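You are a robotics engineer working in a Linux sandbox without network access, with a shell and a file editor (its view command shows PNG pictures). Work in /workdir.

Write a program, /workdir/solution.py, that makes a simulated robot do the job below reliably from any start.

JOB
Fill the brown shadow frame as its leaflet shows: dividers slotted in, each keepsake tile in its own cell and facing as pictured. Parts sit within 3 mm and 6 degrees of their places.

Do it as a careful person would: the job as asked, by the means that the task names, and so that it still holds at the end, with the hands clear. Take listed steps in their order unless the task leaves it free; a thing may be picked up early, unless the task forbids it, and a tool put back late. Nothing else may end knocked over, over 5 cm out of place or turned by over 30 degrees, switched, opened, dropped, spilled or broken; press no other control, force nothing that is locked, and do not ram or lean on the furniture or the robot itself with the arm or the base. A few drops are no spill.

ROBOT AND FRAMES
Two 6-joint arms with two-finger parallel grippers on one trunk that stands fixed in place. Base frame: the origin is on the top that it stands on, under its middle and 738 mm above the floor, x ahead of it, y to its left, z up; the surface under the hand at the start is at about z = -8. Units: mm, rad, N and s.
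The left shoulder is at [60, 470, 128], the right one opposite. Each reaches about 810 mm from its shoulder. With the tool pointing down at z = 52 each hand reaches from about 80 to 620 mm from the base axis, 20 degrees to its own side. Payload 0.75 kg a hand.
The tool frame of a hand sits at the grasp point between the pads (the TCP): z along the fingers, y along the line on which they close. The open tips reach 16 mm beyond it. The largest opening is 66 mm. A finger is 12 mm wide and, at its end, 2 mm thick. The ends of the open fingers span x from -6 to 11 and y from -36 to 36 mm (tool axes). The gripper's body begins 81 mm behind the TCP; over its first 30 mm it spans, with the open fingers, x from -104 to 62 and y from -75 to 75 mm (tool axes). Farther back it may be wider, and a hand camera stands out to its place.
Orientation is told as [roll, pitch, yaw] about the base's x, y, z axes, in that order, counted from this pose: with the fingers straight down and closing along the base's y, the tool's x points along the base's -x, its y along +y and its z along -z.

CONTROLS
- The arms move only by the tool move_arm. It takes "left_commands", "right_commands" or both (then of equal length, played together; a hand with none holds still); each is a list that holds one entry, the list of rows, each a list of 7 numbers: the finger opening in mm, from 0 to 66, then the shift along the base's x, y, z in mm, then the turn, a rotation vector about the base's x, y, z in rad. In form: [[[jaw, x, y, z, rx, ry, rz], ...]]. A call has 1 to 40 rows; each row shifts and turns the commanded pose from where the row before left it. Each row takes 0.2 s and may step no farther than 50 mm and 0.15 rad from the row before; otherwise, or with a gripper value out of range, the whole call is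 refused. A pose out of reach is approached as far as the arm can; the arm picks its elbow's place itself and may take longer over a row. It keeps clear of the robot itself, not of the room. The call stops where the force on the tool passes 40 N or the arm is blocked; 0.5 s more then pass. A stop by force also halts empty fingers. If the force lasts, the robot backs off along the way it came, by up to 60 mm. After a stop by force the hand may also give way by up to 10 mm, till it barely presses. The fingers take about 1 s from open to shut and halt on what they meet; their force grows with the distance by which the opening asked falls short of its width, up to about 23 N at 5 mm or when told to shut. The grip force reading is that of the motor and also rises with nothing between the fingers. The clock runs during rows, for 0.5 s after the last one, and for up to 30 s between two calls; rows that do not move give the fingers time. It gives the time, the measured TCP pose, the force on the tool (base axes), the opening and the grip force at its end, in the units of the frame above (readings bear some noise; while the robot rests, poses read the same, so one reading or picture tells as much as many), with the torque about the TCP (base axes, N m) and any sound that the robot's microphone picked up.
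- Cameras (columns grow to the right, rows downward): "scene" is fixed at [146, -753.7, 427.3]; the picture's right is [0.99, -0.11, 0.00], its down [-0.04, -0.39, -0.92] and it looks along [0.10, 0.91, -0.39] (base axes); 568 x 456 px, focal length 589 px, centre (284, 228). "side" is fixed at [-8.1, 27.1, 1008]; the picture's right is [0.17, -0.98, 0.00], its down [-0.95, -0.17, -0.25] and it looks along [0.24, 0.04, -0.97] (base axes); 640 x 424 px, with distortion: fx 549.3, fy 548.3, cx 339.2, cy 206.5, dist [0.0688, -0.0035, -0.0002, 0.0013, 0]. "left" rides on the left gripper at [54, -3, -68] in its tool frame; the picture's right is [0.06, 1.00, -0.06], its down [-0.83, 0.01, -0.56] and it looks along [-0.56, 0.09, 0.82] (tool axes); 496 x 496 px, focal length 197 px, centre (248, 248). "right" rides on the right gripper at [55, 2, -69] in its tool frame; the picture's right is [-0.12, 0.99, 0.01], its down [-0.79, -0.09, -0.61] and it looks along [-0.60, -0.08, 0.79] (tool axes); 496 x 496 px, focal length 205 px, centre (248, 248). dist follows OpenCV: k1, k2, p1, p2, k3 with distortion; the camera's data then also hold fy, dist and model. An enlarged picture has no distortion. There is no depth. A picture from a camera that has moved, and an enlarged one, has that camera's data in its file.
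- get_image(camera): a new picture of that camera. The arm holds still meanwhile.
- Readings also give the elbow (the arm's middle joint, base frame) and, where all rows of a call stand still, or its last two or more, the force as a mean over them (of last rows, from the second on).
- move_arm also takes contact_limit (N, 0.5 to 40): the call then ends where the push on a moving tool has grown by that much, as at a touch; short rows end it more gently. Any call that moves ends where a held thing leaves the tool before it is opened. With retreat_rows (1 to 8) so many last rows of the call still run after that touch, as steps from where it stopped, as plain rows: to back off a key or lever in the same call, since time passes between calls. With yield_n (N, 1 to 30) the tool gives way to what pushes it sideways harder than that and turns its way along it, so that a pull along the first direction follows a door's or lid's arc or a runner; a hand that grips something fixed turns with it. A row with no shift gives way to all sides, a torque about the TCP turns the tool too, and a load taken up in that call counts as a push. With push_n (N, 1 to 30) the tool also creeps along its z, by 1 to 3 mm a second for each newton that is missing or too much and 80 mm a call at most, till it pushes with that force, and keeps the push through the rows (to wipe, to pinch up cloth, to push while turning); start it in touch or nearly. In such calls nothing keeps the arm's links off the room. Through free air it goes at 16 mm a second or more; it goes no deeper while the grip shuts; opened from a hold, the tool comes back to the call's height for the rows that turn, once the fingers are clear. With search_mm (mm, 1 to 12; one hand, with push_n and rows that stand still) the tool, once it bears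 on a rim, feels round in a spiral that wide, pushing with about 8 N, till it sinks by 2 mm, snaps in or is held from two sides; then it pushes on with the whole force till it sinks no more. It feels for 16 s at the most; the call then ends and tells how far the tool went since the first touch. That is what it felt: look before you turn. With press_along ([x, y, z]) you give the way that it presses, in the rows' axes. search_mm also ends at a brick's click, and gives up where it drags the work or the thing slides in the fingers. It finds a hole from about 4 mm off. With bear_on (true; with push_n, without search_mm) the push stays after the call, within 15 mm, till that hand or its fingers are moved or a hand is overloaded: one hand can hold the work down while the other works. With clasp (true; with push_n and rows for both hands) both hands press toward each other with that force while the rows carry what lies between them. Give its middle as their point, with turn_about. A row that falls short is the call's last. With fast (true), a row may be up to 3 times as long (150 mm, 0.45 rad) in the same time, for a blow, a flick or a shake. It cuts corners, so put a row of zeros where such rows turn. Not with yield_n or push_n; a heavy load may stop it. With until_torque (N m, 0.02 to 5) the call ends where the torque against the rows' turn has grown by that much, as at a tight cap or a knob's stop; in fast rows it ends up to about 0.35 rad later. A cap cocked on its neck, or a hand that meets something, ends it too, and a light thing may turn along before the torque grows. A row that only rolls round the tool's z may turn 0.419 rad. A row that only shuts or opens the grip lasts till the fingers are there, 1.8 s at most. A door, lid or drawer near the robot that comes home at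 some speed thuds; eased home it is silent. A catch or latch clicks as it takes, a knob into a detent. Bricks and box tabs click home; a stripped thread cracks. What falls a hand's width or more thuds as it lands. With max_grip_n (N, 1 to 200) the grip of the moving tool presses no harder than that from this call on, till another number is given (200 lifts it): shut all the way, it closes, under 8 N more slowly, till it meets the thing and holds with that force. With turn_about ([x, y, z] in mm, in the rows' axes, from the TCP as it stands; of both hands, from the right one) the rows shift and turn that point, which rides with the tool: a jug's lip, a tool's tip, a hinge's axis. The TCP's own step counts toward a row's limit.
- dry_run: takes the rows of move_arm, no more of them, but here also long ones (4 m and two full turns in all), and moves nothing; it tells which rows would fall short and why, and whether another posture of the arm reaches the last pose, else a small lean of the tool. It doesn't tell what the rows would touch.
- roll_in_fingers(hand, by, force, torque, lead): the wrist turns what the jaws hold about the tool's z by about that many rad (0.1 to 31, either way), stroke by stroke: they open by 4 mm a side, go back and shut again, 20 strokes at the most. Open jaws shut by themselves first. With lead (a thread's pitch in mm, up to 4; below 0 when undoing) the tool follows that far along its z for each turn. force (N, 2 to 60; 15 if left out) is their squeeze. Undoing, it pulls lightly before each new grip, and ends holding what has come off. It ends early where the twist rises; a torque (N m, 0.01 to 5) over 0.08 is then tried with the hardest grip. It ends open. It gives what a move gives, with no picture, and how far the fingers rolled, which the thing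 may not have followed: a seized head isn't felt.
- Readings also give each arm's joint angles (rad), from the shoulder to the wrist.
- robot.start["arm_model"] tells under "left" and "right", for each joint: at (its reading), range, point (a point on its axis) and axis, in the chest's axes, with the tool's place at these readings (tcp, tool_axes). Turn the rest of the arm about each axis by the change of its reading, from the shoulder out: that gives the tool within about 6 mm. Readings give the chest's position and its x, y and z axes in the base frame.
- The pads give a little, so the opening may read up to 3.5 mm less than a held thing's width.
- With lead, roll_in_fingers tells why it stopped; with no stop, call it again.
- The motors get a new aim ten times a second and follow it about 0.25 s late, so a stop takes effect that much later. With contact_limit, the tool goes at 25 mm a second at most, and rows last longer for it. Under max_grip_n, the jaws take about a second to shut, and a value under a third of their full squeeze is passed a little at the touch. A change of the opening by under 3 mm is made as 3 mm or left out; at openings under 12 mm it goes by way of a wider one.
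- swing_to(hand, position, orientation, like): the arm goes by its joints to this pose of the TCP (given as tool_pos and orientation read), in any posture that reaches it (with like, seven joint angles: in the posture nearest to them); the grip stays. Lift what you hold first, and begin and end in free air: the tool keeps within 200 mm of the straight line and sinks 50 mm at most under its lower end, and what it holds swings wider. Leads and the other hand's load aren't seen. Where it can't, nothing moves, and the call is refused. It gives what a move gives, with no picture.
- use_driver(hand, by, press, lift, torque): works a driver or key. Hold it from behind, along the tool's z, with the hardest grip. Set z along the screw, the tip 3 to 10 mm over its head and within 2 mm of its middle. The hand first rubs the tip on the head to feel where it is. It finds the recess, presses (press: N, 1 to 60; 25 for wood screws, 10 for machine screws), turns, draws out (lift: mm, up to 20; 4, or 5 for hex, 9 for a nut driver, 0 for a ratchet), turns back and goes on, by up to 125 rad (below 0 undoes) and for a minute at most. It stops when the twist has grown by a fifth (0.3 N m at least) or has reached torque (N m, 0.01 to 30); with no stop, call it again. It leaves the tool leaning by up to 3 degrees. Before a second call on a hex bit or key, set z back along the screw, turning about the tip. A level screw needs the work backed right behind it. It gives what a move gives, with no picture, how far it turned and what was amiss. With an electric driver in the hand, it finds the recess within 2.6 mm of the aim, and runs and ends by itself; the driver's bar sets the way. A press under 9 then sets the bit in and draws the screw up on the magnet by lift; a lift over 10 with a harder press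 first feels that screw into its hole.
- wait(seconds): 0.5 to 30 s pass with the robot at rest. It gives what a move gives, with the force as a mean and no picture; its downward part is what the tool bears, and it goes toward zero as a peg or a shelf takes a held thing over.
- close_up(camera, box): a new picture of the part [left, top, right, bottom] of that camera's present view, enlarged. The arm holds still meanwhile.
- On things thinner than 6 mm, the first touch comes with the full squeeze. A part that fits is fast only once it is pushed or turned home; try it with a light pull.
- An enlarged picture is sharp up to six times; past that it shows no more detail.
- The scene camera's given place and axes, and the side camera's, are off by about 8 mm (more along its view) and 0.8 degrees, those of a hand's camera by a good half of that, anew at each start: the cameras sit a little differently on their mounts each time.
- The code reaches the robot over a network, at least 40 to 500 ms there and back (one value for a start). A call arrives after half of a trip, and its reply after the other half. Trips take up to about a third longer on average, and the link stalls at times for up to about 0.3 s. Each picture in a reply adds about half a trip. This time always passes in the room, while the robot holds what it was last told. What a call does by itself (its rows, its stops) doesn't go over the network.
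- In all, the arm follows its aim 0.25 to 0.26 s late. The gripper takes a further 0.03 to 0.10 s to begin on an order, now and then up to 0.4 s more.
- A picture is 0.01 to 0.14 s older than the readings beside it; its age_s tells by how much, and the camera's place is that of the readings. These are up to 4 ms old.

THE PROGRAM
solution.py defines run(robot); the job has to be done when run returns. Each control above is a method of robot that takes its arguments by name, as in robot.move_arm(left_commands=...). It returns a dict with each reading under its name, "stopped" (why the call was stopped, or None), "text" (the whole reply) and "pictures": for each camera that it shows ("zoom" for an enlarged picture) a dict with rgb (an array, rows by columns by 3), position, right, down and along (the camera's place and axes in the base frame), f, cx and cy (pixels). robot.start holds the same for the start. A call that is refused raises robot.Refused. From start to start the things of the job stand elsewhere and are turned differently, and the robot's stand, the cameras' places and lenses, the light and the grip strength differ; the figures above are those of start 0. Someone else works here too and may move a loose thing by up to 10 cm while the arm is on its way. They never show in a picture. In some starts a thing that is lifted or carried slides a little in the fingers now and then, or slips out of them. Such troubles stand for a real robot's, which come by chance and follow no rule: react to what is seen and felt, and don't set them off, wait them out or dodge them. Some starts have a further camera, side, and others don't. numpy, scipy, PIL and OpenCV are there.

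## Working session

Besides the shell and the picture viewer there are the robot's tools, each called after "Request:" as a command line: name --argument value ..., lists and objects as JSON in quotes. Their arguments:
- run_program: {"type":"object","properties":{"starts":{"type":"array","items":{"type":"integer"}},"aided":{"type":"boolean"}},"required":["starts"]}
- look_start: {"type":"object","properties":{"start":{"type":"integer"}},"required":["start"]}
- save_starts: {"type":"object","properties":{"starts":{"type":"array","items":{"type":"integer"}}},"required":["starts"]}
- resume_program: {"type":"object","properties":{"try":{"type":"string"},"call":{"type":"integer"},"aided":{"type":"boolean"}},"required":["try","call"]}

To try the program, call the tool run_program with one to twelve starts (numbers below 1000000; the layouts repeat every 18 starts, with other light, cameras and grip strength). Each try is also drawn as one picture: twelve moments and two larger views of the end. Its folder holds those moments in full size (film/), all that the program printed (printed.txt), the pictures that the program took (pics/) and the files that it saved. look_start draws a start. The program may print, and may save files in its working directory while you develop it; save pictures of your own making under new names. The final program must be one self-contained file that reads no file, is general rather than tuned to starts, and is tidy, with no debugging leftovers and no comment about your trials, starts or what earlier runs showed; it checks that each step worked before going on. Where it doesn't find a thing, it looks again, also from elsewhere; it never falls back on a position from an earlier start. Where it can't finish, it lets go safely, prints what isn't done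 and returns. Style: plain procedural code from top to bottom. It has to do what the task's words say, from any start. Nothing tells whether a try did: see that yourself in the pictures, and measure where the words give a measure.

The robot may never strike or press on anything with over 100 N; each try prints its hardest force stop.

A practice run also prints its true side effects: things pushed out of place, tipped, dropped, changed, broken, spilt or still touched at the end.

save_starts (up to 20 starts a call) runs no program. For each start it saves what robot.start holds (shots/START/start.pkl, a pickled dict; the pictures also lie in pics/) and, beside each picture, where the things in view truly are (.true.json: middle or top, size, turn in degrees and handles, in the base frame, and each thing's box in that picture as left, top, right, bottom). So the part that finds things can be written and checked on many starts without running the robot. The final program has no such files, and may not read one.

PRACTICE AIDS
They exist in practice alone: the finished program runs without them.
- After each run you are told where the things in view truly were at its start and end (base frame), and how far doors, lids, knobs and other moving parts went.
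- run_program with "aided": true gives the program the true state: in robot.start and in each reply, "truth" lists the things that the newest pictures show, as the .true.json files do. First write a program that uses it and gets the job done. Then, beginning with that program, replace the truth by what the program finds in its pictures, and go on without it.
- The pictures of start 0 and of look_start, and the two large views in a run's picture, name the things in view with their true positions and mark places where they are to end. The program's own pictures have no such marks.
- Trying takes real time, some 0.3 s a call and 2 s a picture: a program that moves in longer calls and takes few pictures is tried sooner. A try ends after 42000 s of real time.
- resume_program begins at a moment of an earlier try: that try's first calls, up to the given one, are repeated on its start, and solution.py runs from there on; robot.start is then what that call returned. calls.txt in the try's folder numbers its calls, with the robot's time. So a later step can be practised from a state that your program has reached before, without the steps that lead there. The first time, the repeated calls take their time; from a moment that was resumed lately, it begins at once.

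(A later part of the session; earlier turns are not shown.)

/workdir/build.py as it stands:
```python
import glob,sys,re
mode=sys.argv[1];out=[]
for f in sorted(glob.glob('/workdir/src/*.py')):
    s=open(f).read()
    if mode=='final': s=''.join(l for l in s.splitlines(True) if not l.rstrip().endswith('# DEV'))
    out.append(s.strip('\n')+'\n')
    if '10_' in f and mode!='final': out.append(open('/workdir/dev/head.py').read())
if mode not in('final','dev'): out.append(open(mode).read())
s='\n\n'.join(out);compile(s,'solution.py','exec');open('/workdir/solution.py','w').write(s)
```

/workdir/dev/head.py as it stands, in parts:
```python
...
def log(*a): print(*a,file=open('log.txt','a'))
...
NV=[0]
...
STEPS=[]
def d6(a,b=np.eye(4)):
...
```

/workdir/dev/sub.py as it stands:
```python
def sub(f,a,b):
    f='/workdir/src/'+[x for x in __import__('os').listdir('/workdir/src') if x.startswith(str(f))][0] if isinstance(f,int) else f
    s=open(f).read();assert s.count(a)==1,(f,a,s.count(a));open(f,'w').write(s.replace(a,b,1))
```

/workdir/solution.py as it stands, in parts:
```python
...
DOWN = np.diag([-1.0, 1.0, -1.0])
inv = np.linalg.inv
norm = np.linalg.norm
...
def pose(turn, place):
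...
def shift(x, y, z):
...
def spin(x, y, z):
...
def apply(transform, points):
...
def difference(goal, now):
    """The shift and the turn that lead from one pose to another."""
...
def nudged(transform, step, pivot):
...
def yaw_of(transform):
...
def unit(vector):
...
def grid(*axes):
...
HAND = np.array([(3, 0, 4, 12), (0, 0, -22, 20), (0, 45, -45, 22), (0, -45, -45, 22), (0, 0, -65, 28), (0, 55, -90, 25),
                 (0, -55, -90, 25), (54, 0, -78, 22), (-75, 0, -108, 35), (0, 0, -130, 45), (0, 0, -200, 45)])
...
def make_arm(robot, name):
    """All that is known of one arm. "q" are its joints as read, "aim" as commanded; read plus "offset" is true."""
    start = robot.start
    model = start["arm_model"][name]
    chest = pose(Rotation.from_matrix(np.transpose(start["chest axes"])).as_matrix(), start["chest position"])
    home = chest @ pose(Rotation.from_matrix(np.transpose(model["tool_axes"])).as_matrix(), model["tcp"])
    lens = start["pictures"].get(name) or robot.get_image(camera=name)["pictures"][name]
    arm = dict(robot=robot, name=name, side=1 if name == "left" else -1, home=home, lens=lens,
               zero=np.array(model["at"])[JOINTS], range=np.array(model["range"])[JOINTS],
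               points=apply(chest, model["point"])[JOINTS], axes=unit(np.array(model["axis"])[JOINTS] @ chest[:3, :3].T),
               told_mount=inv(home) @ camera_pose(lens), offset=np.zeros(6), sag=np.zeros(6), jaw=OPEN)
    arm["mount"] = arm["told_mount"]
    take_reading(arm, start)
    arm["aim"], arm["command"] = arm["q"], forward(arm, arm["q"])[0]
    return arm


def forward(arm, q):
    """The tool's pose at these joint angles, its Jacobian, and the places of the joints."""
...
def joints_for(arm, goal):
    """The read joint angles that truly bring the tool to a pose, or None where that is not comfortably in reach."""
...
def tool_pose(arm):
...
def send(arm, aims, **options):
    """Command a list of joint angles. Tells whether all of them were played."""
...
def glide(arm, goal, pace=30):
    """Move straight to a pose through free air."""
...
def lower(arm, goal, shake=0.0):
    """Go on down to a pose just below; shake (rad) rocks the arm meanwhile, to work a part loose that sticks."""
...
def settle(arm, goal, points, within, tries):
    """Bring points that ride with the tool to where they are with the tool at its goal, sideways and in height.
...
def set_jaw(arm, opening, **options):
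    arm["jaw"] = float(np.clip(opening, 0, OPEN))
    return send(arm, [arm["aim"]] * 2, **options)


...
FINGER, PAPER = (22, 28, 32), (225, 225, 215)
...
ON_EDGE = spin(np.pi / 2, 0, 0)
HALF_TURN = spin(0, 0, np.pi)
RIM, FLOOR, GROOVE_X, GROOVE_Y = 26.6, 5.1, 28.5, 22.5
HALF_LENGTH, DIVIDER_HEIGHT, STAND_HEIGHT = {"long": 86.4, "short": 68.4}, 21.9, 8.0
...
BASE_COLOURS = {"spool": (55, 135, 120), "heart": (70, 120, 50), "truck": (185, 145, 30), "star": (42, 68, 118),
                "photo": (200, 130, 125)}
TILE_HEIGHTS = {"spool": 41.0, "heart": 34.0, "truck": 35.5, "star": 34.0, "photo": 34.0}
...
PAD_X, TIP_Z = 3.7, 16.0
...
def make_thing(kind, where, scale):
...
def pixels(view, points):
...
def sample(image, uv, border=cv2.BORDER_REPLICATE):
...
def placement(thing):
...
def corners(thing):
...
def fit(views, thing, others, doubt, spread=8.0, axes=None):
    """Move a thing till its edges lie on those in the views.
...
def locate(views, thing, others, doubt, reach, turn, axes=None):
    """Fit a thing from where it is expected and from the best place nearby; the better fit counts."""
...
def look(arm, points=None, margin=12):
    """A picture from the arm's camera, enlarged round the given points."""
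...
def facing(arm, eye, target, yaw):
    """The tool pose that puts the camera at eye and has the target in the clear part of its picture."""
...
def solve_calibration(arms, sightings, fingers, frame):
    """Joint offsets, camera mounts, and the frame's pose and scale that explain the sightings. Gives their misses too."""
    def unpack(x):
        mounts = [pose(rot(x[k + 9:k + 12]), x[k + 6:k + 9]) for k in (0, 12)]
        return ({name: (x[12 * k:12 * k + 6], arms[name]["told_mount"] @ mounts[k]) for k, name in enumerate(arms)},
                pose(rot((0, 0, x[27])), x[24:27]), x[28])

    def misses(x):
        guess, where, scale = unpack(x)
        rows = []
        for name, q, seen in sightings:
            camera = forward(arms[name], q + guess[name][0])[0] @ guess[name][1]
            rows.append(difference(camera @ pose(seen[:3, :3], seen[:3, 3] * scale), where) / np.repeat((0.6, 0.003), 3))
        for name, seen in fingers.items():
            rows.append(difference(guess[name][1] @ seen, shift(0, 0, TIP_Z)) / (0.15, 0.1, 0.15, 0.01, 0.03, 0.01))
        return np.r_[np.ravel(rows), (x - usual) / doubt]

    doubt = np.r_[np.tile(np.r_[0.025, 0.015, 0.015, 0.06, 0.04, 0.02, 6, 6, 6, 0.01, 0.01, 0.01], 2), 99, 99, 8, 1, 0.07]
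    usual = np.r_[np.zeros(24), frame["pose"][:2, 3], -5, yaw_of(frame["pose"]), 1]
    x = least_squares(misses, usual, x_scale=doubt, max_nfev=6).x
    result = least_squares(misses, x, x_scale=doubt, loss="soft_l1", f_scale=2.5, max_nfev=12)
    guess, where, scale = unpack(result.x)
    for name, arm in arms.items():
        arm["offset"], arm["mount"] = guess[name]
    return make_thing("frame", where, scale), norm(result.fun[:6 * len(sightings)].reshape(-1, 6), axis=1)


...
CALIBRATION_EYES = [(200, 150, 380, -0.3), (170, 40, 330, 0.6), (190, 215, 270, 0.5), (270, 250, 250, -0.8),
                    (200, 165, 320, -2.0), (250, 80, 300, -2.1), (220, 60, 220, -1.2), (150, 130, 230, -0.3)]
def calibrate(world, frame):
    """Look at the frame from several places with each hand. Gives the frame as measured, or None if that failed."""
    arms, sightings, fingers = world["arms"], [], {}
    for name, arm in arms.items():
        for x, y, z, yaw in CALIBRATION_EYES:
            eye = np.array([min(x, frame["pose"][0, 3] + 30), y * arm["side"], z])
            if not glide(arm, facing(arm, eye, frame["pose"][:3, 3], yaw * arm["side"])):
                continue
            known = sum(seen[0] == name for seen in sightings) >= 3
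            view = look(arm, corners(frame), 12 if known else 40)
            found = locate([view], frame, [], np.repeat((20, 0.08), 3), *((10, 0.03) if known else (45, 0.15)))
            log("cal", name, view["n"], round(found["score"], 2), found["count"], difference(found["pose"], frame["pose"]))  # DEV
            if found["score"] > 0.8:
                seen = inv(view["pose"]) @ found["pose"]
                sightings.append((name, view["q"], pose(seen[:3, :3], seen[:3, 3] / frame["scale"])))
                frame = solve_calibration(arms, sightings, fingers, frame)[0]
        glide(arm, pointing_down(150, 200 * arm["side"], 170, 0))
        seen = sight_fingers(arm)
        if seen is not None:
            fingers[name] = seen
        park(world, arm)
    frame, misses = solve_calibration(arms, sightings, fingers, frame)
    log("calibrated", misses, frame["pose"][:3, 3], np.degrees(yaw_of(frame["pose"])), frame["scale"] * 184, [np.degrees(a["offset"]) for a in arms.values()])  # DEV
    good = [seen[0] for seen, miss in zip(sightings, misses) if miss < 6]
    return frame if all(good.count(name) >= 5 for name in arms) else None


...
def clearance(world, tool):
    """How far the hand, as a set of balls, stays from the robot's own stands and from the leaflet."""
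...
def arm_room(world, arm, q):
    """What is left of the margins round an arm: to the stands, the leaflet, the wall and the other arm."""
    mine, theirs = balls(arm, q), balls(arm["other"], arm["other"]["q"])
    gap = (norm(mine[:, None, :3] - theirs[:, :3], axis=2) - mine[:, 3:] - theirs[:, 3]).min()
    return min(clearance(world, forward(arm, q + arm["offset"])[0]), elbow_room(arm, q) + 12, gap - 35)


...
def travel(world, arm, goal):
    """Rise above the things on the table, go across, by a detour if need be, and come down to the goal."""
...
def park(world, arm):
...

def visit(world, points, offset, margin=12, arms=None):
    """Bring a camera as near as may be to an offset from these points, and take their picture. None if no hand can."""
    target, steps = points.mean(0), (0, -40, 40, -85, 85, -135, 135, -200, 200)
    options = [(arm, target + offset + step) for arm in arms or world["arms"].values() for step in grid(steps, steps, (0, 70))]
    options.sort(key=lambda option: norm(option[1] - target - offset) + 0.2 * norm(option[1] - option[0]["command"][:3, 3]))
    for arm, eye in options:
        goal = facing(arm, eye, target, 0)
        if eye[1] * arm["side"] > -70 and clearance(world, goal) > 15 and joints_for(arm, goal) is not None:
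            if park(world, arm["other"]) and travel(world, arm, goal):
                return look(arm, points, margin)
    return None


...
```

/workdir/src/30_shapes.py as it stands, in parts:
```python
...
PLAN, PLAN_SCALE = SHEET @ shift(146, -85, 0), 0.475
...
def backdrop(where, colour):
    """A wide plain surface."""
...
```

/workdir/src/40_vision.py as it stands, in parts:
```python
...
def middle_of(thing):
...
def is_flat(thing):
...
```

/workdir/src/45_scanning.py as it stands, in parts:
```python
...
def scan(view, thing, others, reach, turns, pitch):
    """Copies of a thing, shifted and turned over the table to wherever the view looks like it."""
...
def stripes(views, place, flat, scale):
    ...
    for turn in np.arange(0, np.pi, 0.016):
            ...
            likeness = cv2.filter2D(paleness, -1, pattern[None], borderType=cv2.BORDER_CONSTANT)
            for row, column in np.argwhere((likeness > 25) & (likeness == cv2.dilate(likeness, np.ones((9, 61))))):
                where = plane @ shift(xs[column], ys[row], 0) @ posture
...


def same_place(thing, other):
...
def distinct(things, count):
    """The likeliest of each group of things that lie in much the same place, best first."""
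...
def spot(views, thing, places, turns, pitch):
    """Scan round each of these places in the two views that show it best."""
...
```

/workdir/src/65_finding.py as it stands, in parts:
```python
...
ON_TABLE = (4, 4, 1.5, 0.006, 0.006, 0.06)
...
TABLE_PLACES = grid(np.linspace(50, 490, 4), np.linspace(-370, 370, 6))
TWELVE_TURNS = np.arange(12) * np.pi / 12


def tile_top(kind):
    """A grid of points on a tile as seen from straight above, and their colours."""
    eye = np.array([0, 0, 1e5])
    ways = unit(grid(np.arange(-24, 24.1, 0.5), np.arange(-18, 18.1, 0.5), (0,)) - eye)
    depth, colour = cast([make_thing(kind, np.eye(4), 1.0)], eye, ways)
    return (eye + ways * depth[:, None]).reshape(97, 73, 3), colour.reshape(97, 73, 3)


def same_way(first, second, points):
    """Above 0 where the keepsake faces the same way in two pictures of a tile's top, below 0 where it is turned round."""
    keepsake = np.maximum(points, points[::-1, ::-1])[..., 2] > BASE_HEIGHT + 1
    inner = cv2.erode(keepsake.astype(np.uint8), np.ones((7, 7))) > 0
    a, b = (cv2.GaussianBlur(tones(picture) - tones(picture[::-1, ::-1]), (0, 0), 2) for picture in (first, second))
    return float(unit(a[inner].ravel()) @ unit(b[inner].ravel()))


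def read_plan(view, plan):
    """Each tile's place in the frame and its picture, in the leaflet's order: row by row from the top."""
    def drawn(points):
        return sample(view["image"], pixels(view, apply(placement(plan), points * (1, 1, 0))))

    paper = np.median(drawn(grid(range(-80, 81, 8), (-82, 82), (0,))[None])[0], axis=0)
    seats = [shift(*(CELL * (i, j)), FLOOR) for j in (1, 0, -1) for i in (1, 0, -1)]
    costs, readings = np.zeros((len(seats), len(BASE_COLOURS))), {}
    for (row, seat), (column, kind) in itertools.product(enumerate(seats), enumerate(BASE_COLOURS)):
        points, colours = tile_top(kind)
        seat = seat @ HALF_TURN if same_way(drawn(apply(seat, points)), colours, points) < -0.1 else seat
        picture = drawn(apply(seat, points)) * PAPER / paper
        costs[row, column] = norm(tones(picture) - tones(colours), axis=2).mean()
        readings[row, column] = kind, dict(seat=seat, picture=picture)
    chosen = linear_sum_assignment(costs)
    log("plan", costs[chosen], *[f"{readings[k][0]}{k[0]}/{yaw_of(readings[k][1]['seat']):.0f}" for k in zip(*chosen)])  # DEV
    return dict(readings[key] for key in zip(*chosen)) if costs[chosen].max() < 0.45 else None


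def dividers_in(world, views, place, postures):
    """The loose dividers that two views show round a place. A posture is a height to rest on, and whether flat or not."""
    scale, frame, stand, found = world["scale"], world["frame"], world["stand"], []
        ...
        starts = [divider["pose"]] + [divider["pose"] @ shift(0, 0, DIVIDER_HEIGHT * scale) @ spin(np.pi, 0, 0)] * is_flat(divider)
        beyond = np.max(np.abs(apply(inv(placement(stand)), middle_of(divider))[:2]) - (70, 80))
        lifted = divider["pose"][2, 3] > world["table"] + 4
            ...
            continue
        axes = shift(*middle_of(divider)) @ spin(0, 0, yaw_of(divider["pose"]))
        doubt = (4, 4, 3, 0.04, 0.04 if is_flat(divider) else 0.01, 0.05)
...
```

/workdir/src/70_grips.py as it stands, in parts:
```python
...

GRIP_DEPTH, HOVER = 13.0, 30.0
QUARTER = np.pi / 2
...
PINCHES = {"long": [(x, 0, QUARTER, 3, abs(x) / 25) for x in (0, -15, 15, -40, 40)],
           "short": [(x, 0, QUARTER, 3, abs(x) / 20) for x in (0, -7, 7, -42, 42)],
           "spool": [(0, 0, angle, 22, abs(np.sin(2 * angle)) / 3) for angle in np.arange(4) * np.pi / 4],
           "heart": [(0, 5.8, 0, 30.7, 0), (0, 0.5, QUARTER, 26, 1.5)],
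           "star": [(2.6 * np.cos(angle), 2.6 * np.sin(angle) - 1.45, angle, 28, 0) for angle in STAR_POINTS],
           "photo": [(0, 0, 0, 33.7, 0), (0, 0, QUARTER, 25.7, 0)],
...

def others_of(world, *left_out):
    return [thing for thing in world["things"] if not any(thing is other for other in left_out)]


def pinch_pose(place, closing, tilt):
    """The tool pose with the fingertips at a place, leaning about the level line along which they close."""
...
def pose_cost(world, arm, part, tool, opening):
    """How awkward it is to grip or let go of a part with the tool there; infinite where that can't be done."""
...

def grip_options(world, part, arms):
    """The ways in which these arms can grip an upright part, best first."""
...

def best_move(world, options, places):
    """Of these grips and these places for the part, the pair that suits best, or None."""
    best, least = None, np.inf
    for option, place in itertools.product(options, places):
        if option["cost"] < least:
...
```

```bash
cd /workdir && python3 - <<'E'
exec(open('dev/sub.py').read())
sub(20,'''            arm["aim"], arm["command"] = arm["q"], forward(arm, arm["q"])[0]
            return False''','''            arm["aim"] = arm["q"] + arm["sag"]
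            arm["command"] = forward(arm, arm["aim"])[0]
            return False''')
sub(20,'''    return send(arm, [arm["aim"]] * 2, **options)''','''    return send(arm, [arm["aim"]] * 4, **options)''')
sub(45,"(likeness > 25)","(likeness > 21)")
sub(60,"gap - 35)",'gap - world["gap"])')
sub(65,'''def dividers_in(world, views, place, postures):''','''def dividers_in(world, views, place, postures):''')
f='src/65_finding.py';s=open(f).read()
s=s.replace('''TWELVE_TURNS = np.arange(12) * np.pi / 12
''','''TWELVE_TURNS = np.arange(12) * np.pi / 12
SURVEY = [(270, 190, 420, 200), (200, 190, 260, 270), (140, 190, 90, 200), (190, 150, 230, 0)]
USUAL_POSTURES = [(STAND_HEIGHT, False), (0, False), (0, True)]
ALL_POSTURES = USUAL_POSTURES + [(STAND_HEIGHT, True), (16, True), (RIM, True)]


def others_of(world, thing):
    return [other for other in [world["frame"], world["stand"]] + world["loose"] if other and other is not thing]


def lies_over(point, thing, margin):
    """Whether a point lies over the frame or the stand, or within a margin round it."""
    half = corners(dict(thing, pose=np.eye(4))).max(0)
    return bool(np.all(np.abs(apply(inv(thing["pose"]), point))[:2] < half[:2] + margin))


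def square_round(point, half):
    return point + half * grid((-1, 1), (-1, 1), (0,))


def survey(world):
    """Pictures of the whole table from both hands, from other places each time."""
    views, change = [], world["surveys"] % 3
    world["surveys"] += 1
    for arm, (x, y, target_x, target_y) in itertools.product(world["arms"].values(), SURVEY):
        eye = np.array([x + 8 * change, (y - 45 * change) * arm["side"], 370 - 15 * change])
        if park(world, arm["other"]) and travel(world, arm, facing(arm, eye, (target_x, target_y * arm["side"], 0), 0)):
            views.append(look(arm))
    return views


def find_frame(world):
    """Find the frame and calibrate the arms on it. Gives the survey's views as calibrated, or None."""
    views = survey(world)
    for guess in spot(views, make_thing("frame", shift(0, 0, world["table"]), 1.0), TABLE_PLACES, TWELVE_TURNS, 7):
        view = visit(world, square_round(guess["pose"][:3, 3], 150), (-30, 0, 340))
        found = view and locate([view], guess, [], np.repeat((20, 0.08), 3), 60, 0.25)
        log("frame", guess["likeness"], found and found["score"])  # DEV
        if found and found["score"] > 0.7 and found["count"] > 300:
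            world["frame"] = calibrate(world, dict(guess, pose=levelled(world, found["pose"])))
            break
    if not world["frame"]:
        return None
    world["table"], world["scale"] = world["frame"]["pose"][2, 3], world["frame"]["scale"]
    for view in views:
        arm = world["arms"][view["arm"]]
        view["pose"] = forward(arm, view["q"] + arm["offset"])[0] @ arm["mount"]
    return views


def levelled(world, where):
    return shift(*where[:2, 3], world["table"]) @ spin(0, 0, yaw_of(where))


def relocate(world, thing, arms=None):
    """Measure the frame or the stand anew; it may have been pushed aside."""
    for offset in ((-20, 0, 330), (-70, 70, 330), (-70, -70, 330)):
        view = visit(world, square_round(thing["pose"][:3, 3], 190), offset, arms=arms)
        guess = dict(thing, pose=levelled(world, thing["pose"]))
        for guess in distinct(scan(view, guess, [], 120, np.linspace(-0.9, 0.9, 15), 5), 3) if view else []:
            found = locate([view], guess, [], ON_TABLE, 10, 0.1)
            log("relocate", thing["kind"], view["n"], guess["likeness"], found["score"], d6(found["pose"], thing["pose"]))  # DEV
            if found["score"] > 0.5 and found["count"] > 150:
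                thing["pose"] = found["pose"]
                return True
    return False


def find_stand(world, views):
    stand = make_thing("stand", shift(0, 0, world["table"]), world["scale"])
    return next((guess for guess in spot(views, stand, TABLE_PLACES, TWELVE_TURNS, 7) if relocate(world, guess)), None)


def find_leaflet(world, views):
    foot = make_thing("leaflet foot", shift(0, 0, world["table"]), 1.0)
    guesses = spot(views, foot, grid((330, 470), np.linspace(-220, 370, 5)), np.linspace(-2.3, -0.8, 16), 7)
    fits = [locate(views, make_thing("leaflet", guess["pose"], 1.0), [], (15, 15, 2, 0.01, 0.01, 0.1), 45, 0.1) for guess in guesses]
    log("leaflet", [round(found["score"], 2) for found in fits])  # DEV
    return max((found for found in fits if found["score"] > 0.25), key=lambda found: found["score"], default=None)
''')
s=s.replace('''def dividers_in(''','''def read_leaflet(world):
    """Look closely at the leaflet's picture from above and read it. None if it can't be made out."""
    leaflet = world["leaflet"]["pose"]
    plan = make_thing("plan", leaflet @ PLAN, PLAN_SCALE)
    paper = [backdrop(plan["pose"] @ shift(0, 0, -80), PAPER)]
    for offset in ((0, -200, 220), (70, -220, 170)):
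        view = visit(world, corners(plan), leaflet[:3, :3] @ offset, 22)
        found = view and locate([view], plan, paper, (15, 15, 15, 0.1, 0.1, 0.1), 25, 0.06, plan["pose"])
        reading = found and found["score"] > 0.65 and read_plan(view, found)
        if reading:
            return reading
    return None


def spot_tile(world, views, kind):
    return spot(views, make_thing(kind, shift(0, 0, world["table"]), world["scale"]), TABLE_PLACES, TWELVE_TURNS, 2.5)


def fit_tile(world, view, guess):
    """The tile near a guess in a close view: on the table, or level or askew on the frame or the stand."""
    fixed, place = [world["frame"], world["stand"]], guess["pose"][:3, 3]
    fits, rests = [], (0, 12, RIM) if any(lies_over(place, thing, 25) for thing in fixed) else (0,)
    for rest in rests:
        tile = dict(guess, pose=shift(*place[:2], world["table"] + rest))
        leans = [(0, 0), (0.4, 0), (-0.4, 0), (0, 0.35), (0, -0.35)] if rest == 12 else [(0, 0)]
        for tile, lean in itertools.product(distinct(scan(view, tile, [], 35, np.arange(36) * np.pi / 18, 1.5), 1), leans):
            tile = dict(tile, pose=tile["pose"] @ shift(0, 0, 18) @ spin(*lean, 0) @ shift(0, 0, -18))
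            fits.append(locate([view], tile, [], (8, 8, 10, 0.2, 0.2, 0.1) if rest else ON_TABLE, 5, 0.15))
        if fits and fits[0]["score"] > 0.7:
            break
    return max(fits, key=lambda found: found["score"], default=None)


def inspect_tile(world, guess):
    """The tile as measured from close by, facing as the leaflet's picture of it does. None if it isn't there."""
    points, drawn = tile_top(guess["kind"])[0], world["plan"][guess["kind"]]["picture"]
    best, surest = None, -1
    for offset in ((-50, 0, 255), (-40, 110, 240), (-40, -110, 240)):
        view = visit(world, square_round(middle_of(guess), 42), offset)
        tile = view and fit_tile(world, view, guess)
        log("tile", guess["kind"], view and view["n"], tile and (round(tile["score"], 2), tile["count"], d6(tile["pose"])))  # DEV
        if not tile or tile["score"] < 0.5 or tile["count"] < 80:
            break
        ways = [tile, locate([view], dict(tile, pose=tile["pose"] @ HALF_TURN), [], ON_TABLE, 3, 0.05)]
        tops = [sample(view["image"], pixels(view, apply(placement(way), points))) for way in ways]
        merits = [3 * way["score"] + same_way(top, drawn, points) for way, top in zip(ways, tops)]
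        log("  facing", np.array(merits))  # DEV
        if np.ptp(merits) > surest:
            guess = best = ways[int(np.argmax(merits))]
            surest = np.ptp(merits)
        if surest > 0.7 or guess["kind"] == "spool":
            break
    return best


def find_tile(world, kind):
    """Look for a tile where it was last seen, then all over the table."""
    guesses = [thing for thing in world["loose"] if thing["kind"] == kind]
    world["loose"] = [thing for thing in world["loose"] if thing["kind"] != kind]
    for again in range(3):
        for guess in spot_tile(world, survey(world), kind) if again else guesses:
            tile = inspect_tile(world, make_thing(kind, guess["pose"], world["scale"]))
            if tile:
                world["loose"].append(tile)
                return [tile]
    return []


def dividers_in(''')
a=s.index('        beyond = np.max');b=s.index('        axes = shift(*middle_of(divider))')
s=s[:a]+'''        middle, lifted = middle_of(divider), divider["pose"][2, 3] > world["table"] + 4
        if is_flat(divider):
            borne = not lifted or lies_over(middle, stand, 40) or lies_over(middle, frame, 40)
        else:
            borne = lifted == lies_over(middle, stand, 1) and not lies_over(middle, frame, 3)
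        if not borne or any(same_place(divider, other) for other in found):
            continue
'''+s[b:]
s+='''

def find_dividers(world, kind):
    """The loose dividers of a kind: those known for sure, else those seen where one was lost, at the stand or elsewhere."""
    def known(sure):
        return [thing for thing in world["loose"] if thing["kind"] == kind and thing["sure"] == sure]

    lost = [middle_of(thing)[:2] for thing in known(False)]
    if lost and not known(True):
        relocate(world, world["stand"])
    places = lost + [world["stand"]["pose"][:2, 3], world["frame"]["pose"][:2, 3]] + list(grid((130, 330), (340, 170, 0, -200)))
    for number, place in enumerate(places):
        if known(True):
            break
        area = square_round(np.r_[place, world["table"] + 15], 135)
        views = [visit(world, area, offset, 0) for offset in ((-70, -25, 300), (70, 25, 300))]
        if all(views):
            found = dividers_in(world, views, place, ALL_POSTURES if lost or number else USUAL_POSTURES)
            world["loose"] = [thing for thing in world["loose"] if thing["kind"] not in HALF_LENGTH]
            world["loose"] += [dict(divider, sure=True) for divider in found]
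    return known(True)
'''
open(f,'w').write(s)

f='src/70_grips.py'
sub(f,'''def others_of(world, *left_out):
    return [thing for thing in world["things"] if not any(thing is other for other in left_out)]


''','')
s=open(f).read();a=s.index('def grip_options');b=s.index('def best_move')
s=s[:a]+'''def grip_options(world, part):
    """The ways in which the arms can grip a part: from above, or by its edges if it is a divider that lies flat."""
    options, scale, kind = [], part["scale"], part["kind"]
    if is_flat(part):
        roll = -QUARTER * np.sign(part["pose"][2, 1])
        level = shift(0, 0, DIVIDER_HEIGHT * scale / 2) @ spin(roll, 0, 0) @ shift(0, 0, -FLAT_DEPTH)
        pinches = [(end * (HALF_LENGTH[kind] - x), 0, QUARTER, DIVIDER_HEIGHT, x / 30) for end in (-1, 1) for x in (14, 26)]
    else:
        level, pinches = shift(0, 0, TILE_HEIGHTS.get(kind, DIVIDER_HEIGHT) * scale - GRIP_DEPTH), PINCHES[kind]
    choices = itertools.product(world["arms"].values(), pinches, (0, np.pi), (0, -0.25, 0.25, -0.5, 0.5))
    for arm, (x, y, closing, width, cost), flip, tilt in choices:
        grip = level @ pinch_pose((x * scale, y * scale, 0), closing + flip, tilt)
        opening = width * scale + (10 if kind in HALF_LENGTH else 16)
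        cost += 4 * abs(tilt) + world["variety"] * world["random"].random()
        cost += pose_cost(world, arm, part, part["pose"] @ grip, opening)
        if np.isfinite(cost):
            options.append(dict(arm=arm, part=part, grip=grip, width=width * scale, opening=opening, cost=cost))
    return options


'''+s[b:]
s=s.replace("itertools.product(options, places):","itertools.product(sorted(options, key=lambda option: option[\"cost\"]), places):")
s=s.replace("GRIP_DEPTH, HOVER = 13.0, 30.0","GRIP_DEPTH, FLAT_DEPTH, HOVER = 13.0, 4.0, 32.0")
s+='''

def free_places(world, part):
    """Upright poses for a part on the bare table, those nearest to the middle of both arms' reach first."""
    taken = np.ones((700, 1000), np.uint8)
    for thing in others_of(world, part) + [world["leaflet"]]:
        cv2.fillConvexPoly(taken, cv2.convexHull((corners(thing)[:, 1::-1] + (500, 0)).astype(np.int32)), 0)
    room = cv2.distanceTransform(taken, cv2.DIST_L2, 3)
    spine = np.outer(np.linspace(-1, 1, 9), (HALF_LENGTH.get(part["kind"], 8), 0, 0))
    places = [shift(x, y, world["table"]) @ spin(0, 0, yaw)
              for x, y, yaw in grid(range(130, 400, 30), range(-240, 241, 30), QUARTER * np.arange(4))]
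    places = [place for place in places if sample(room, apply(place, spine)[None, :, 1::-1] + (500, 0)).min() > 42]
    return sorted(places, key=lambda place: norm((place[:2, 3] - (220, 0)) * (0.5, 1)))
'''
open(f,'w').write(s)
sub(50,'''    for name, arm in arms.items():
        for x, y, z, yaw in CALIBRATION_EYES:''','''    for name, arm in arms.items():
        park(world, arm["other"])
        for x, y, z, yaw in CALIBRATION_EYES:''')
sub(50,"        park(world, arm)\n","")
E
cat > src/75_handling.py <<'E'
# ---------------------------------------------------------------- picking up and setting down

TILE_GRIP, EDGE_GRIP, FULL_GRIP = 9, 14, 200
TIPS = np.array([(PAD_X, -15, TIP_Z), (PAD_X, 15, TIP_Z)])
PADS = shift(PAD_X, 0, 10) @ ON_EDGE


def holds(move):
    return abs(move["arm"]["opening"] - move["shut"]) < (1.2 if move["width"] < 6 else 5)


def held_part(move):
    """The part, at the pose that it now has in the fingers."""
    move["part"]["pose"] = tool_pose(move["arm"]) @ move["held"]
    return move["part"]


def grasp(world, move):
    """Look at the part once more from just above it, then close the fingers on it. Tells whether they hold it."""
    arm, part, grip = move["arm"], move["part"], move["grip"]
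    divider, flat = part["kind"] in HALF_LENGTH, is_flat(part)
    part["sure"], arm["jaw"] = False, 50.0
    if not travel(world, arm, part["pose"] @ grip @ shift(0, 0, -HOVER - 12 * flat)):
        return False
    view = look(arm, corners(part))
    axes = part["pose"] @ ON_EDGE if flat else part["pose"]
    found = locate([view], part, others_of(world, part), (3, 3, 1.5, 0.008, 0.008, 0.04), (30, 6) if divider else 7, 0.04, axes)
    log("hover", view["n"], round(found["score"], 2), found["count"], d6(found["pose"], part["pose"]))  # DEV
    if found["score"] < 0.5 or found["count"] < 40:
        return False
    part["pose"], arm["jaw"] = found["pose"], move["opening"]
    goal = part["pose"] @ grip
    settle(arm, goal @ shift(0, 0, -GRIP_DEPTH - 6), TIPS, (1.0, 1.5), 7)
    if not lower(arm, goal):
        return False
    if not flat and norm(apply(tool_pose(arm), TIPS) - apply(goal, TIPS), axis=1).max() > 2:
        settle(arm, goal, TIPS, (1.2, 1.2), 3)
    miss = difference(inv(goal) @ tool_pose(arm) @ PADS, PADS)
    set_jaw(arm, 0, max_grip_n=EDGE_GRIP if flat else FULL_GRIP if divider else TILE_GRIP)
    set_jaw(arm, 0)
    move["held"] = inv(grip @ nudged(np.eye(4), miss * (1, 0, 1, 0, 1, 0), PADS[:3, 3]))
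    move["shut"] = arm["opening"]
    log("shut", arm["opening"], round(move["width"], 1), miss)  # DEV
    world["holding"][arm["name"]] = move
    return max(0.8, move["width"] - 5.5) < arm["opening"] < move["width"] + 3


def let_go(world, move):
    """Open the fingers a little and draw the hand back."""
    arm = move["arm"]
    set_jaw(arm, max(arm["jaw"], move["width"] + 10), max_grip_n=FULL_GRIP)
    world["holding"].pop(arm["name"], None)
    return glide(arm, tool_pose(arm) @ shift(0, 0, -HOVER), 10)


def measure_hold(world, move, views, margin):
    """Measure the part in the fingers. Its old pose stays unless a new one fits better by the margin."""
    part, tool = held_part(move), tool_pose(move["arm"])
    others = others_of(world, part)
    doubt = (3, 3, 0.5, 0.008, 0.008, 0.08) if part["kind"] in HALF_LENGTH else (3, 2, 1.5, 0.02, 0.06, 0.06)
    kept = fit(views, part, others, np.full(6, 1e-5), 1.0)
    found = locate(views, part, others, doubt, 7, 0.2, tool @ PADS)
    log("    hold", views[0]["n"], np.array([kept["score"], found["score"]]), found["count"], d6(found["pose"], part["pose"]))  # DEV
    if found["score"] > max(kept["score"] + margin, 0.3):
        move["held"] = inv(tool) @ found["pose"]
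    return held_part(move)


def pick(world, move):
    """Grip a part and lift it. Tells whether it came along."""
    arm = move["arm"]
    log("== pick", move["part"]["kind"], arm["name"], round(move["cost"], 1), d6(move["grip"] @ pose(DOWN, 0)))  # DEV
    if not (park(world, arm["other"]) and grasp(world, move)):
        if arm["name"] in world["holding"]:
            let_go(world, move)
        return False
    lifted = glide(arm, shift(0, 0, HOVER) @ tool_pose(arm), 10) and holds(move)
    if lifted and move["part"]["kind"] in BASE_COLOURS:
        measure_hold(world, move, [look(arm, corners(held_part(move)))], 0)
    return lifted


def set_down(world, move, places):
    """Stand the held part in the first of these places that suits the arm, and let go of it."""
    arm = move["arm"]
    for goal in (place @ inv(move["held"]) for place in places):
        if not holds(move):
            break
        if pose_cost(world, arm, move["part"], goal, move["width"]) < 30 and travel(world, arm, shift(0, 0, 25) @ goal):
            settle(arm, shift(0, 0, 10) @ goal, TIPS, (2, 1.5), 4)
            lower(arm, shift(0, 0, -2) @ goal)
            break
    held_part(move)
    log("set down", holds(move), move["part"]["pose"][:3, 3])  # DEV
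    let_go(world, move)


def relay(world, options, seats):
    """Move a part to a place from which an arm can bring it to its seat."""
    part = min(options, key=lambda option: option["cost"])["part"]
    without = dict(world, loose=[thing for thing in world["loose"] if thing is not part])
    for place in free_places(world, part)[:90:3]:
        move = best_move(world, [option for option in options if option["part"] is part], [place])
        onward = move and move["cost"] < 12 and best_move(without, grip_options(without, dict(part, pose=place)), seats)
        if onward and onward["cost"] < 4:
            if pick(world, move):
                set_down(world, move, [place] + free_places(world, part))
            return True
    return False


def hand_over(world, options, seats):
    """Lift a divider that lies flat by its edges; the other hand takes it by its faces. Gives that hand's move, or None."""
    giving = min(options, key=lambda option: option["cost"])
    giver, part, scale = giving["arm"], giving["part"], world["scale"]
    taker, plans = giver["other"], []
    meetings = [shift(x, 0, world["table"] + 130) @ spin(-taker["side"] * np.pi / 4, 0, 0) @ spin(0, 0, turn)
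                for x in (200, 250, 300) for turn in (0, np.pi)]
    for meeting, flip in itertools.product(meetings, (0, np.pi)):
        grip = pinch_pose((-8 * np.sign(giving["grip"][0, 3]), 0, DIVIDER_HEIGHT * scale - GRIP_DEPTH), QUARTER + flip, 0)
        cost = pose_cost(world, giver, part, meeting @ giving["grip"], 0) + pose_cost(world, taker, part, meeting @ grip, 0)
        plans.append(dict(arm=taker, part=part, grip=grip, width=3 * scale, opening=30, cost=cost, meeting=meeting))
    taking = best_move(world, plans, seats)
    if not (taking and pick(world, giving) and travel(world, giver, taking["meeting"] @ giving["grip"]) and holds(giving)):
        return None
    measure_hold(world, giving, [look(giver, corners(held_part(giving)))], 0)
    view = visit(world, corners(part), (-20, 120 * taker["side"], 230), arms=[taker], alone=False)
    if view:
        part["pose"] = locate([view], part, [], (4, 4, 4, 0.02, 0.02, 0.02), 12, 0.05)["pose"]
    if not grasp(dict(world, gap=-10), taking):
        let_go(world, taking)
        return None
    let_go(world, giving)
    glide(giver, tool_pose(giver) @ shift(0, 0, -50))
    return taking if park(world, giver) and holds(taking) else None
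E
cat > src/80_inserting.py <<'E'
# ---------------------------------------------------------------- inserting

DITHER = [(0, 0), (0, 0), (0, 0), (0.6, 0), (-0.6, 0), (0, 0.6), (0, -0.6), (0, 0), (1.1, 0.5), (-1.1, -0.5), (0.5, -1.1),
          (-0.5, 1.1), (0, 0)]


def feet(part):
    half = (HALF_LENGTH[part["kind"]], 1.5) if part["kind"] in HALF_LENGTH else (26.2, 20.2)
    return grid((-half[0], half[0]), (-half[1], half[1]), (0,)) * part["scale"]


def over_seat(world, move, height, aside=(0, 0)):
    """The tool pose that holds the part at a height over its seat."""
    return world["frame"]["pose"] @ move["seat"] @ shift(*aside, height) @ inv(move["held"])


def foot_offsets(world, part, seat):
    return apply(inv(world["frame"]["pose"] @ seat) @ part["pose"], feet(part)) - feet(part)


def height_over_seat(world, move):
    return foot_offsets(world, held_part(move), move["seat"])[:, 2].max()


def watch(world, move):
    """Bring the free hand to where it sees the whole divider over its seat from the side."""
    helper, place = move["arm"]["other"], world["frame"]["pose"] @ move["seat"] @ shift(0, 0, 30)
    target, ends, options = place[:3, 3], apply(place, feet(move["part"])), []
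    hand = apply(over_seat(world, move, 18), HAND[:, :3])
    for bearing, far, high in grid(helper["side"] * QUARTER + np.linspace(-1.3, 1.3, 13), (230, 290, 350), (150, 210)):
        eye = target + (far * np.cos(bearing), far * np.sin(bearing), high)
        hidden = (norm(np.cross(hand[:, None] - eye, unit(ends - eye)), axis=2) < HAND[:, 3:] + 10).any()
        goal = facing(helper, eye, target, bearing + np.pi)
        if clearance(world, goal) > 20 and (apply(goal, HAND[:, :3])[:, 2] - HAND[:, 3]).min() > world["table"] + 80:
            options.append((2 * np.cos(bearing - yaw_of(place)) ** 4 + far / 300 + 2 * hidden, goal))
    goals = [goal for _, goal in sorted(options, key=lambda option: option[0]) if joints_for(helper, goal) is not None]
    return any(travel(world, helper, goal) for goal in goals if arm_room(world, helper, joints_for(helper, goal)) > 12)


def register(world, views):
    """Measure the frame in the first view, and correct the other cameras to agree. Gives the views that show it."""
    frame, good = world["frame"], []
    for view in views:
        start = dict(frame, pose=levelled(world, frame["pose"]))
        doubt, reach = ((3, 3, 3, 0.01, 0.01, 0.03), 12) if good else ((3, 3, 1.5, 0.005, 0.005, 0.03), 7)
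        seen = locate([view], start, others_of(world, frame), doubt, reach, 0.04)
        log("    frame", view["n"], round(seen["score"], 2), seen["count"], d6(seen["pose"], frame["pose"]))  # DEV
        if seen["score"] < 0.55 or seen["count"] < 50:
            break
        if good:
            view["pose"] = frame["pose"] @ inv(seen["pose"]) @ view["pose"]
        else:
            frame["pose"] = seen["pose"]
        good.append(view)
    return good


def look_down(move):
    held_part(move)
    return look(move["arm"], apply(tool_pose(move["arm"]), grid((-15, 85), (-55, 55), (25,))))


def sight(world, move, watched, margin):
    """Measure the frame and the held part against each other. Tells whether the frame was seen."""
    arm, part = move["arm"], move["part"]
    views = [look_down(move)]
    if watched:
        views.append(look(arm["other"], np.vstack([corners(world["frame"]), corners(part)]), 6))
    views = register(world, views)
    if views:
        measure_hold(world, move, views if part["kind"] in HALF_LENGTH else [look(arm, corners(part))], margin)
    log("  sight", d6(part["pose"], world["frame"]["pose"] @ move["seat"]), "held", d6(move["held"] @ np.eye(4), inv(move["grip"])))  # DEV
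    return bool(views)


def sink(world, move, aside):
    """Take a part that has entered its seat down to the floor, rocking it where it sticks."""
    stalls = 0
    for _ in range(12):
        height = height_over_seat(world, move)
        if height < 1.2 or stalls > (4 if height > 3.5 else 1):
            break
        if not lower(move["arm"], over_seat(world, move, max(height - 8 - stalls, -3), aside), 0.003 * stalls):
            return False
        stalls = stalls + 1 if height_over_seat(world, move) > height - 2 else 0
        log("  sink", stalls, d6(move["part"]["pose"], world["frame"]["pose"] @ move["seat"]), move["arm"]["force"])  # DEV
    return height_over_seat(world, move) < 6


def insert(world, move):
    """Line the held part up over its seat and lower it; where it lands on an edge, lift it and try again."""
    arm, part = move["arm"], move["part"]
    rim, watched = (RIM - FLOOR) * world["scale"], None
    for _ in range(3):
        if not (travel(world, arm, over_seat(world, move, rim + 32)) and holds(move)):
            return False
        if register(world, [look_down(move)]):
            watched = part["kind"] in HALF_LENGTH and watch(world, move)
            glide(arm, over_seat(world, move, rim + 12), 12)
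            settle(arm, over_seat(world, move, rim + 6), apply(move["held"], feet(part)), (2, 2), 3)
            seen = sight(world, move, watched, 0 if watched else 0.08)
            for aside in DITHER:
                if not (seen and holds(move)):
                    break
                settle(arm, over_seat(world, move, rim + 3, aside), apply(move["held"], feet(part)), (0.55, 1.2), 9)
                log("  peck", aside, STEPS[-1][1], d6(held_part(move)["pose"], world["frame"]["pose"] @ move["seat"]))  # DEV
                lower(arm, over_seat(world, move, rim - 6, aside))
                seen = sight(world, move, watched, 0.08)
                if height_over_seat(world, move) < rim - 3 and sink(world, move, aside):
                    return True
            if seen:
                return False
        if not relocate(world, world["frame"], [arm]):
            return False
    return False


def look_into_frame(world):
    """Two views of the frame from different sides, both in agreement with its pose."""
    frame = world["frame"]
    for _ in range(2):
        across = max((frame["pose"][:3, :3] @ (65, y, 0) for y in (-65, 65)), key=lambda way: abs(way[1]))
        views = [visit(world, corners(frame), side * across + (-20, 0, 280), 10) for side in (-1, 1)]
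        views = register(world, [view for view in views if view])
        if views or not relocate(world, frame):
            break
    return views


def is_seated(world, views, part, seat):
    """Measure a part that was let go in the frame, and tell whether it sits in its seat."""
    starts = [world["frame"]["pose"] @ seat @ shift(0, 0, height) for height in (0, 5, 11)] + [part["pose"]]
    fits = [fit(views, dict(part, pose=start), others_of(world, part), (2, 2, 4, 0.03, 0.05, 0.03), 5) for start in starts]
    found = max(fits, key=lambda fitted: fitted["score"] + 0.05 * (fitted is fits[0]))
    part["pose"], part["sure"] = found["pose"], found["score"] > 0.4
    log("seated?", part["kind"], views and views[0]["n"], np.array([f["score"] for f in fits]), d6(found["pose"], world["frame"]["pose"] @ seat))  # DEV
    return part["sure"] and np.abs(foot_offsets(world, part, seat)).max() < 3


def build_in(world, part):
    """From now on the part belongs to the frame's model: it hides and colours, but its edges aren't fitted."""
    frame = world["frame"]
    within = inv(placement(frame)) @ placement(part)
    frame["shape"] = frame["shape"] + [dict(piece, frame=within @ piece["frame"], edges=np.zeros((0, 6))) for piece in part["shape"]]
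    world["loose"] = [thing for thing in world["loose"] if thing is not part]
E
cat > src/90_main.py <<'E'
# ---------------------------------------------------------------- the job


def make_world(robot):
    left, right = make_arm(robot, "left"), make_arm(robot, "right")
    left["other"], right["other"] = right, left
    return dict(arms=dict(left=left, right=right), holding={}, gap=35, table=-5.0, scale=1.0, frame=None, stand=None,
                leaflet=None, plan=None, loose=[], surveys=0, variety=0, random=np.random.default_rng(0))


def get_bearings(world):
    """Find the frame, read the leaflet, and see where the stand and the tiles are. Tells whether all that worked."""
    for _ in range(4):
        views = survey(world) if world["frame"] else find_frame(world)
        if not views:
            continue
        if not world["plan"]:
            world["leaflet"] = find_leaflet(world, views)
            world["plan"] = world["leaflet"] and read_leaflet(world)
        world["stand"] = world["plan"] and find_stand(world, views)
        if world["stand"]:
            world["loose"] = [tile for kind in BASE_COLOURS for tile in spot_tile(world, views, kind)[:1]]
            return True
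    return False


def steps_of(world):
    """What goes where, in the leaflet's order. A part that is the same both ways round has two seats."""
    steps = [("long", shift(0, side * GROOVE_Y, FLOOR)) for side in (-1, 1)]
    steps += [("short", shift(side * GROOVE_X, 0, FLOOR) @ spin(0, 0, QUARTER)) for side in (-1, 1)]
    steps += [(kind, reading["seat"]) for kind, reading in world["plan"].items()]
    steps = [(kind, pose(seat[:3, :3], seat[:3, 3] * world["scale"])) for kind, seat in steps]
    return [(kind, [seat, seat @ HALF_TURN] if kind in ("long", "short", "spool") else [seat]) for kind, seat in steps]


def empty_hands(world):
    for move in list(world["holding"].values()):
        if not holds(move):
            held_part(move)
        park(world, move["arm"]["other"])
        lying = [move["from"]] if "from" in move else []
        set_down(world, move, lying + free_places(world, move["part"]))


def fetch(world, kind, seats):
    """Get a part of this kind into a hand that can reach its seat. Gives that move, or None if it takes another go."""
    parts = find_dividers(world, kind) if kind in HALF_LENGTH else find_tile(world, kind)
    places = [world["frame"]["pose"] @ seat for seat in seats]
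    astray = [part for part in parts if lies_over(middle_of(part), world["frame"], 0)]
    parts = astray or [part for part in parts if not is_flat(part)] or parts
    options = [option for part in parts for option in grip_options(world, part)]
    if not options:
        return None
    if is_flat(options[0]["part"]):
        return hand_over(world, options, places)
    move = best_move(world, options, places)
    if (not move or move["cost"] > min(option["cost"] for option in options) + 6) and relay(world, options, places):
        return None
    return move if move and pick(world, move) else None


def put_in(world, kind, seats):
    """Bring a part of this kind to its seat, trying again in other ways till it is seen to sit there."""
    for attempt in range(7):
        world["variety"] = max(0, attempt - 1)
        move = fetch(world, kind, seats)
        if move:
            move["seat"] = inv(world["frame"]["pose"]) @ move["place"]
            if insert(world, move):
                let_go(world, move)
                if is_seated(world, look_into_frame(world), move["part"], move["seat"]):
                    build_in(world, move["part"])
                    return True
        empty_hands(world)
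    return False


def run(robot):
    world = make_world(robot)
    undone = ["long", "long", "short", "short"] + list(BASE_COLOURS)
    try:
        if get_bearings(world):
            for kind, seats in steps_of(world):
                if not put_in(world, kind, seats):
                    break
                undone.remove(kind)
        else:
            print("The frame, its leaflet or the dividers' stand could not be made out.")
    except robot.Refused as refusal:
        print("The robot refused a call:", refusal)
    empty_hands(world)
    for arm in 2 * list(world["arms"].values()):
        park(world, arm)
    names = [kind + (" divider" if kind in HALF_LENGTH else " tile") for kind in undone]
    print("Not in the frame: " + ", ".join(names) + "." if names else "The frame is filled as its leaflet shows.")
    summary()  # DEV
E
cat >> dev/head.py <<'E'
def summary():
    L=open('log.txt').read().split('\n');o=[]
    for l in L:
        if l.startswith('== pick'): o.append(' '+l.split()[2][:2]+l.split()[3][0].upper())
        elif l.startswith('  peck'): o.append('.')
        elif l.startswith('  sink') and l.split()[1]!='0': o.append('~')
        elif l.startswith('set down'): o.append('v')
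        elif l.startswith('relocate'): o.append('r')
        elif l.startswith('seated?'): o.append('?')
        elif l[:3] in('STO','DRY','HEA'): o.append('['+l[:40]+']')
    print(''.join(o)[:600],'pics',NV[0],'cpu',round(time.process_time()))
E
python3 - <<'E'
exec(open('/workdir/dev/sub.py').read())
sub(60,"def visit(world, points, offset, margin=12, arms=None):","def visit(world, points, offset, margin=12, arms=None, alone=True):")
sub(60,'''            if park(world, arm["other"]) and travel(world, arm, goal):''','''            if (not alone or park(world, arm["other"])) and travel(world, arm, goal):''')
sub(75,'''    taking = best_move(world, plans, seats)
''','''    taking, giving["from"] = best_move(world, plans, seats), part["pose"]
''')
E
python3 build.py dev && python3 -m pyflakes solution.py 2>&1 | head; wc solution.py
```

```text
python3.13: No module named pyflakes
 1628 10678 83729 solution.py
```

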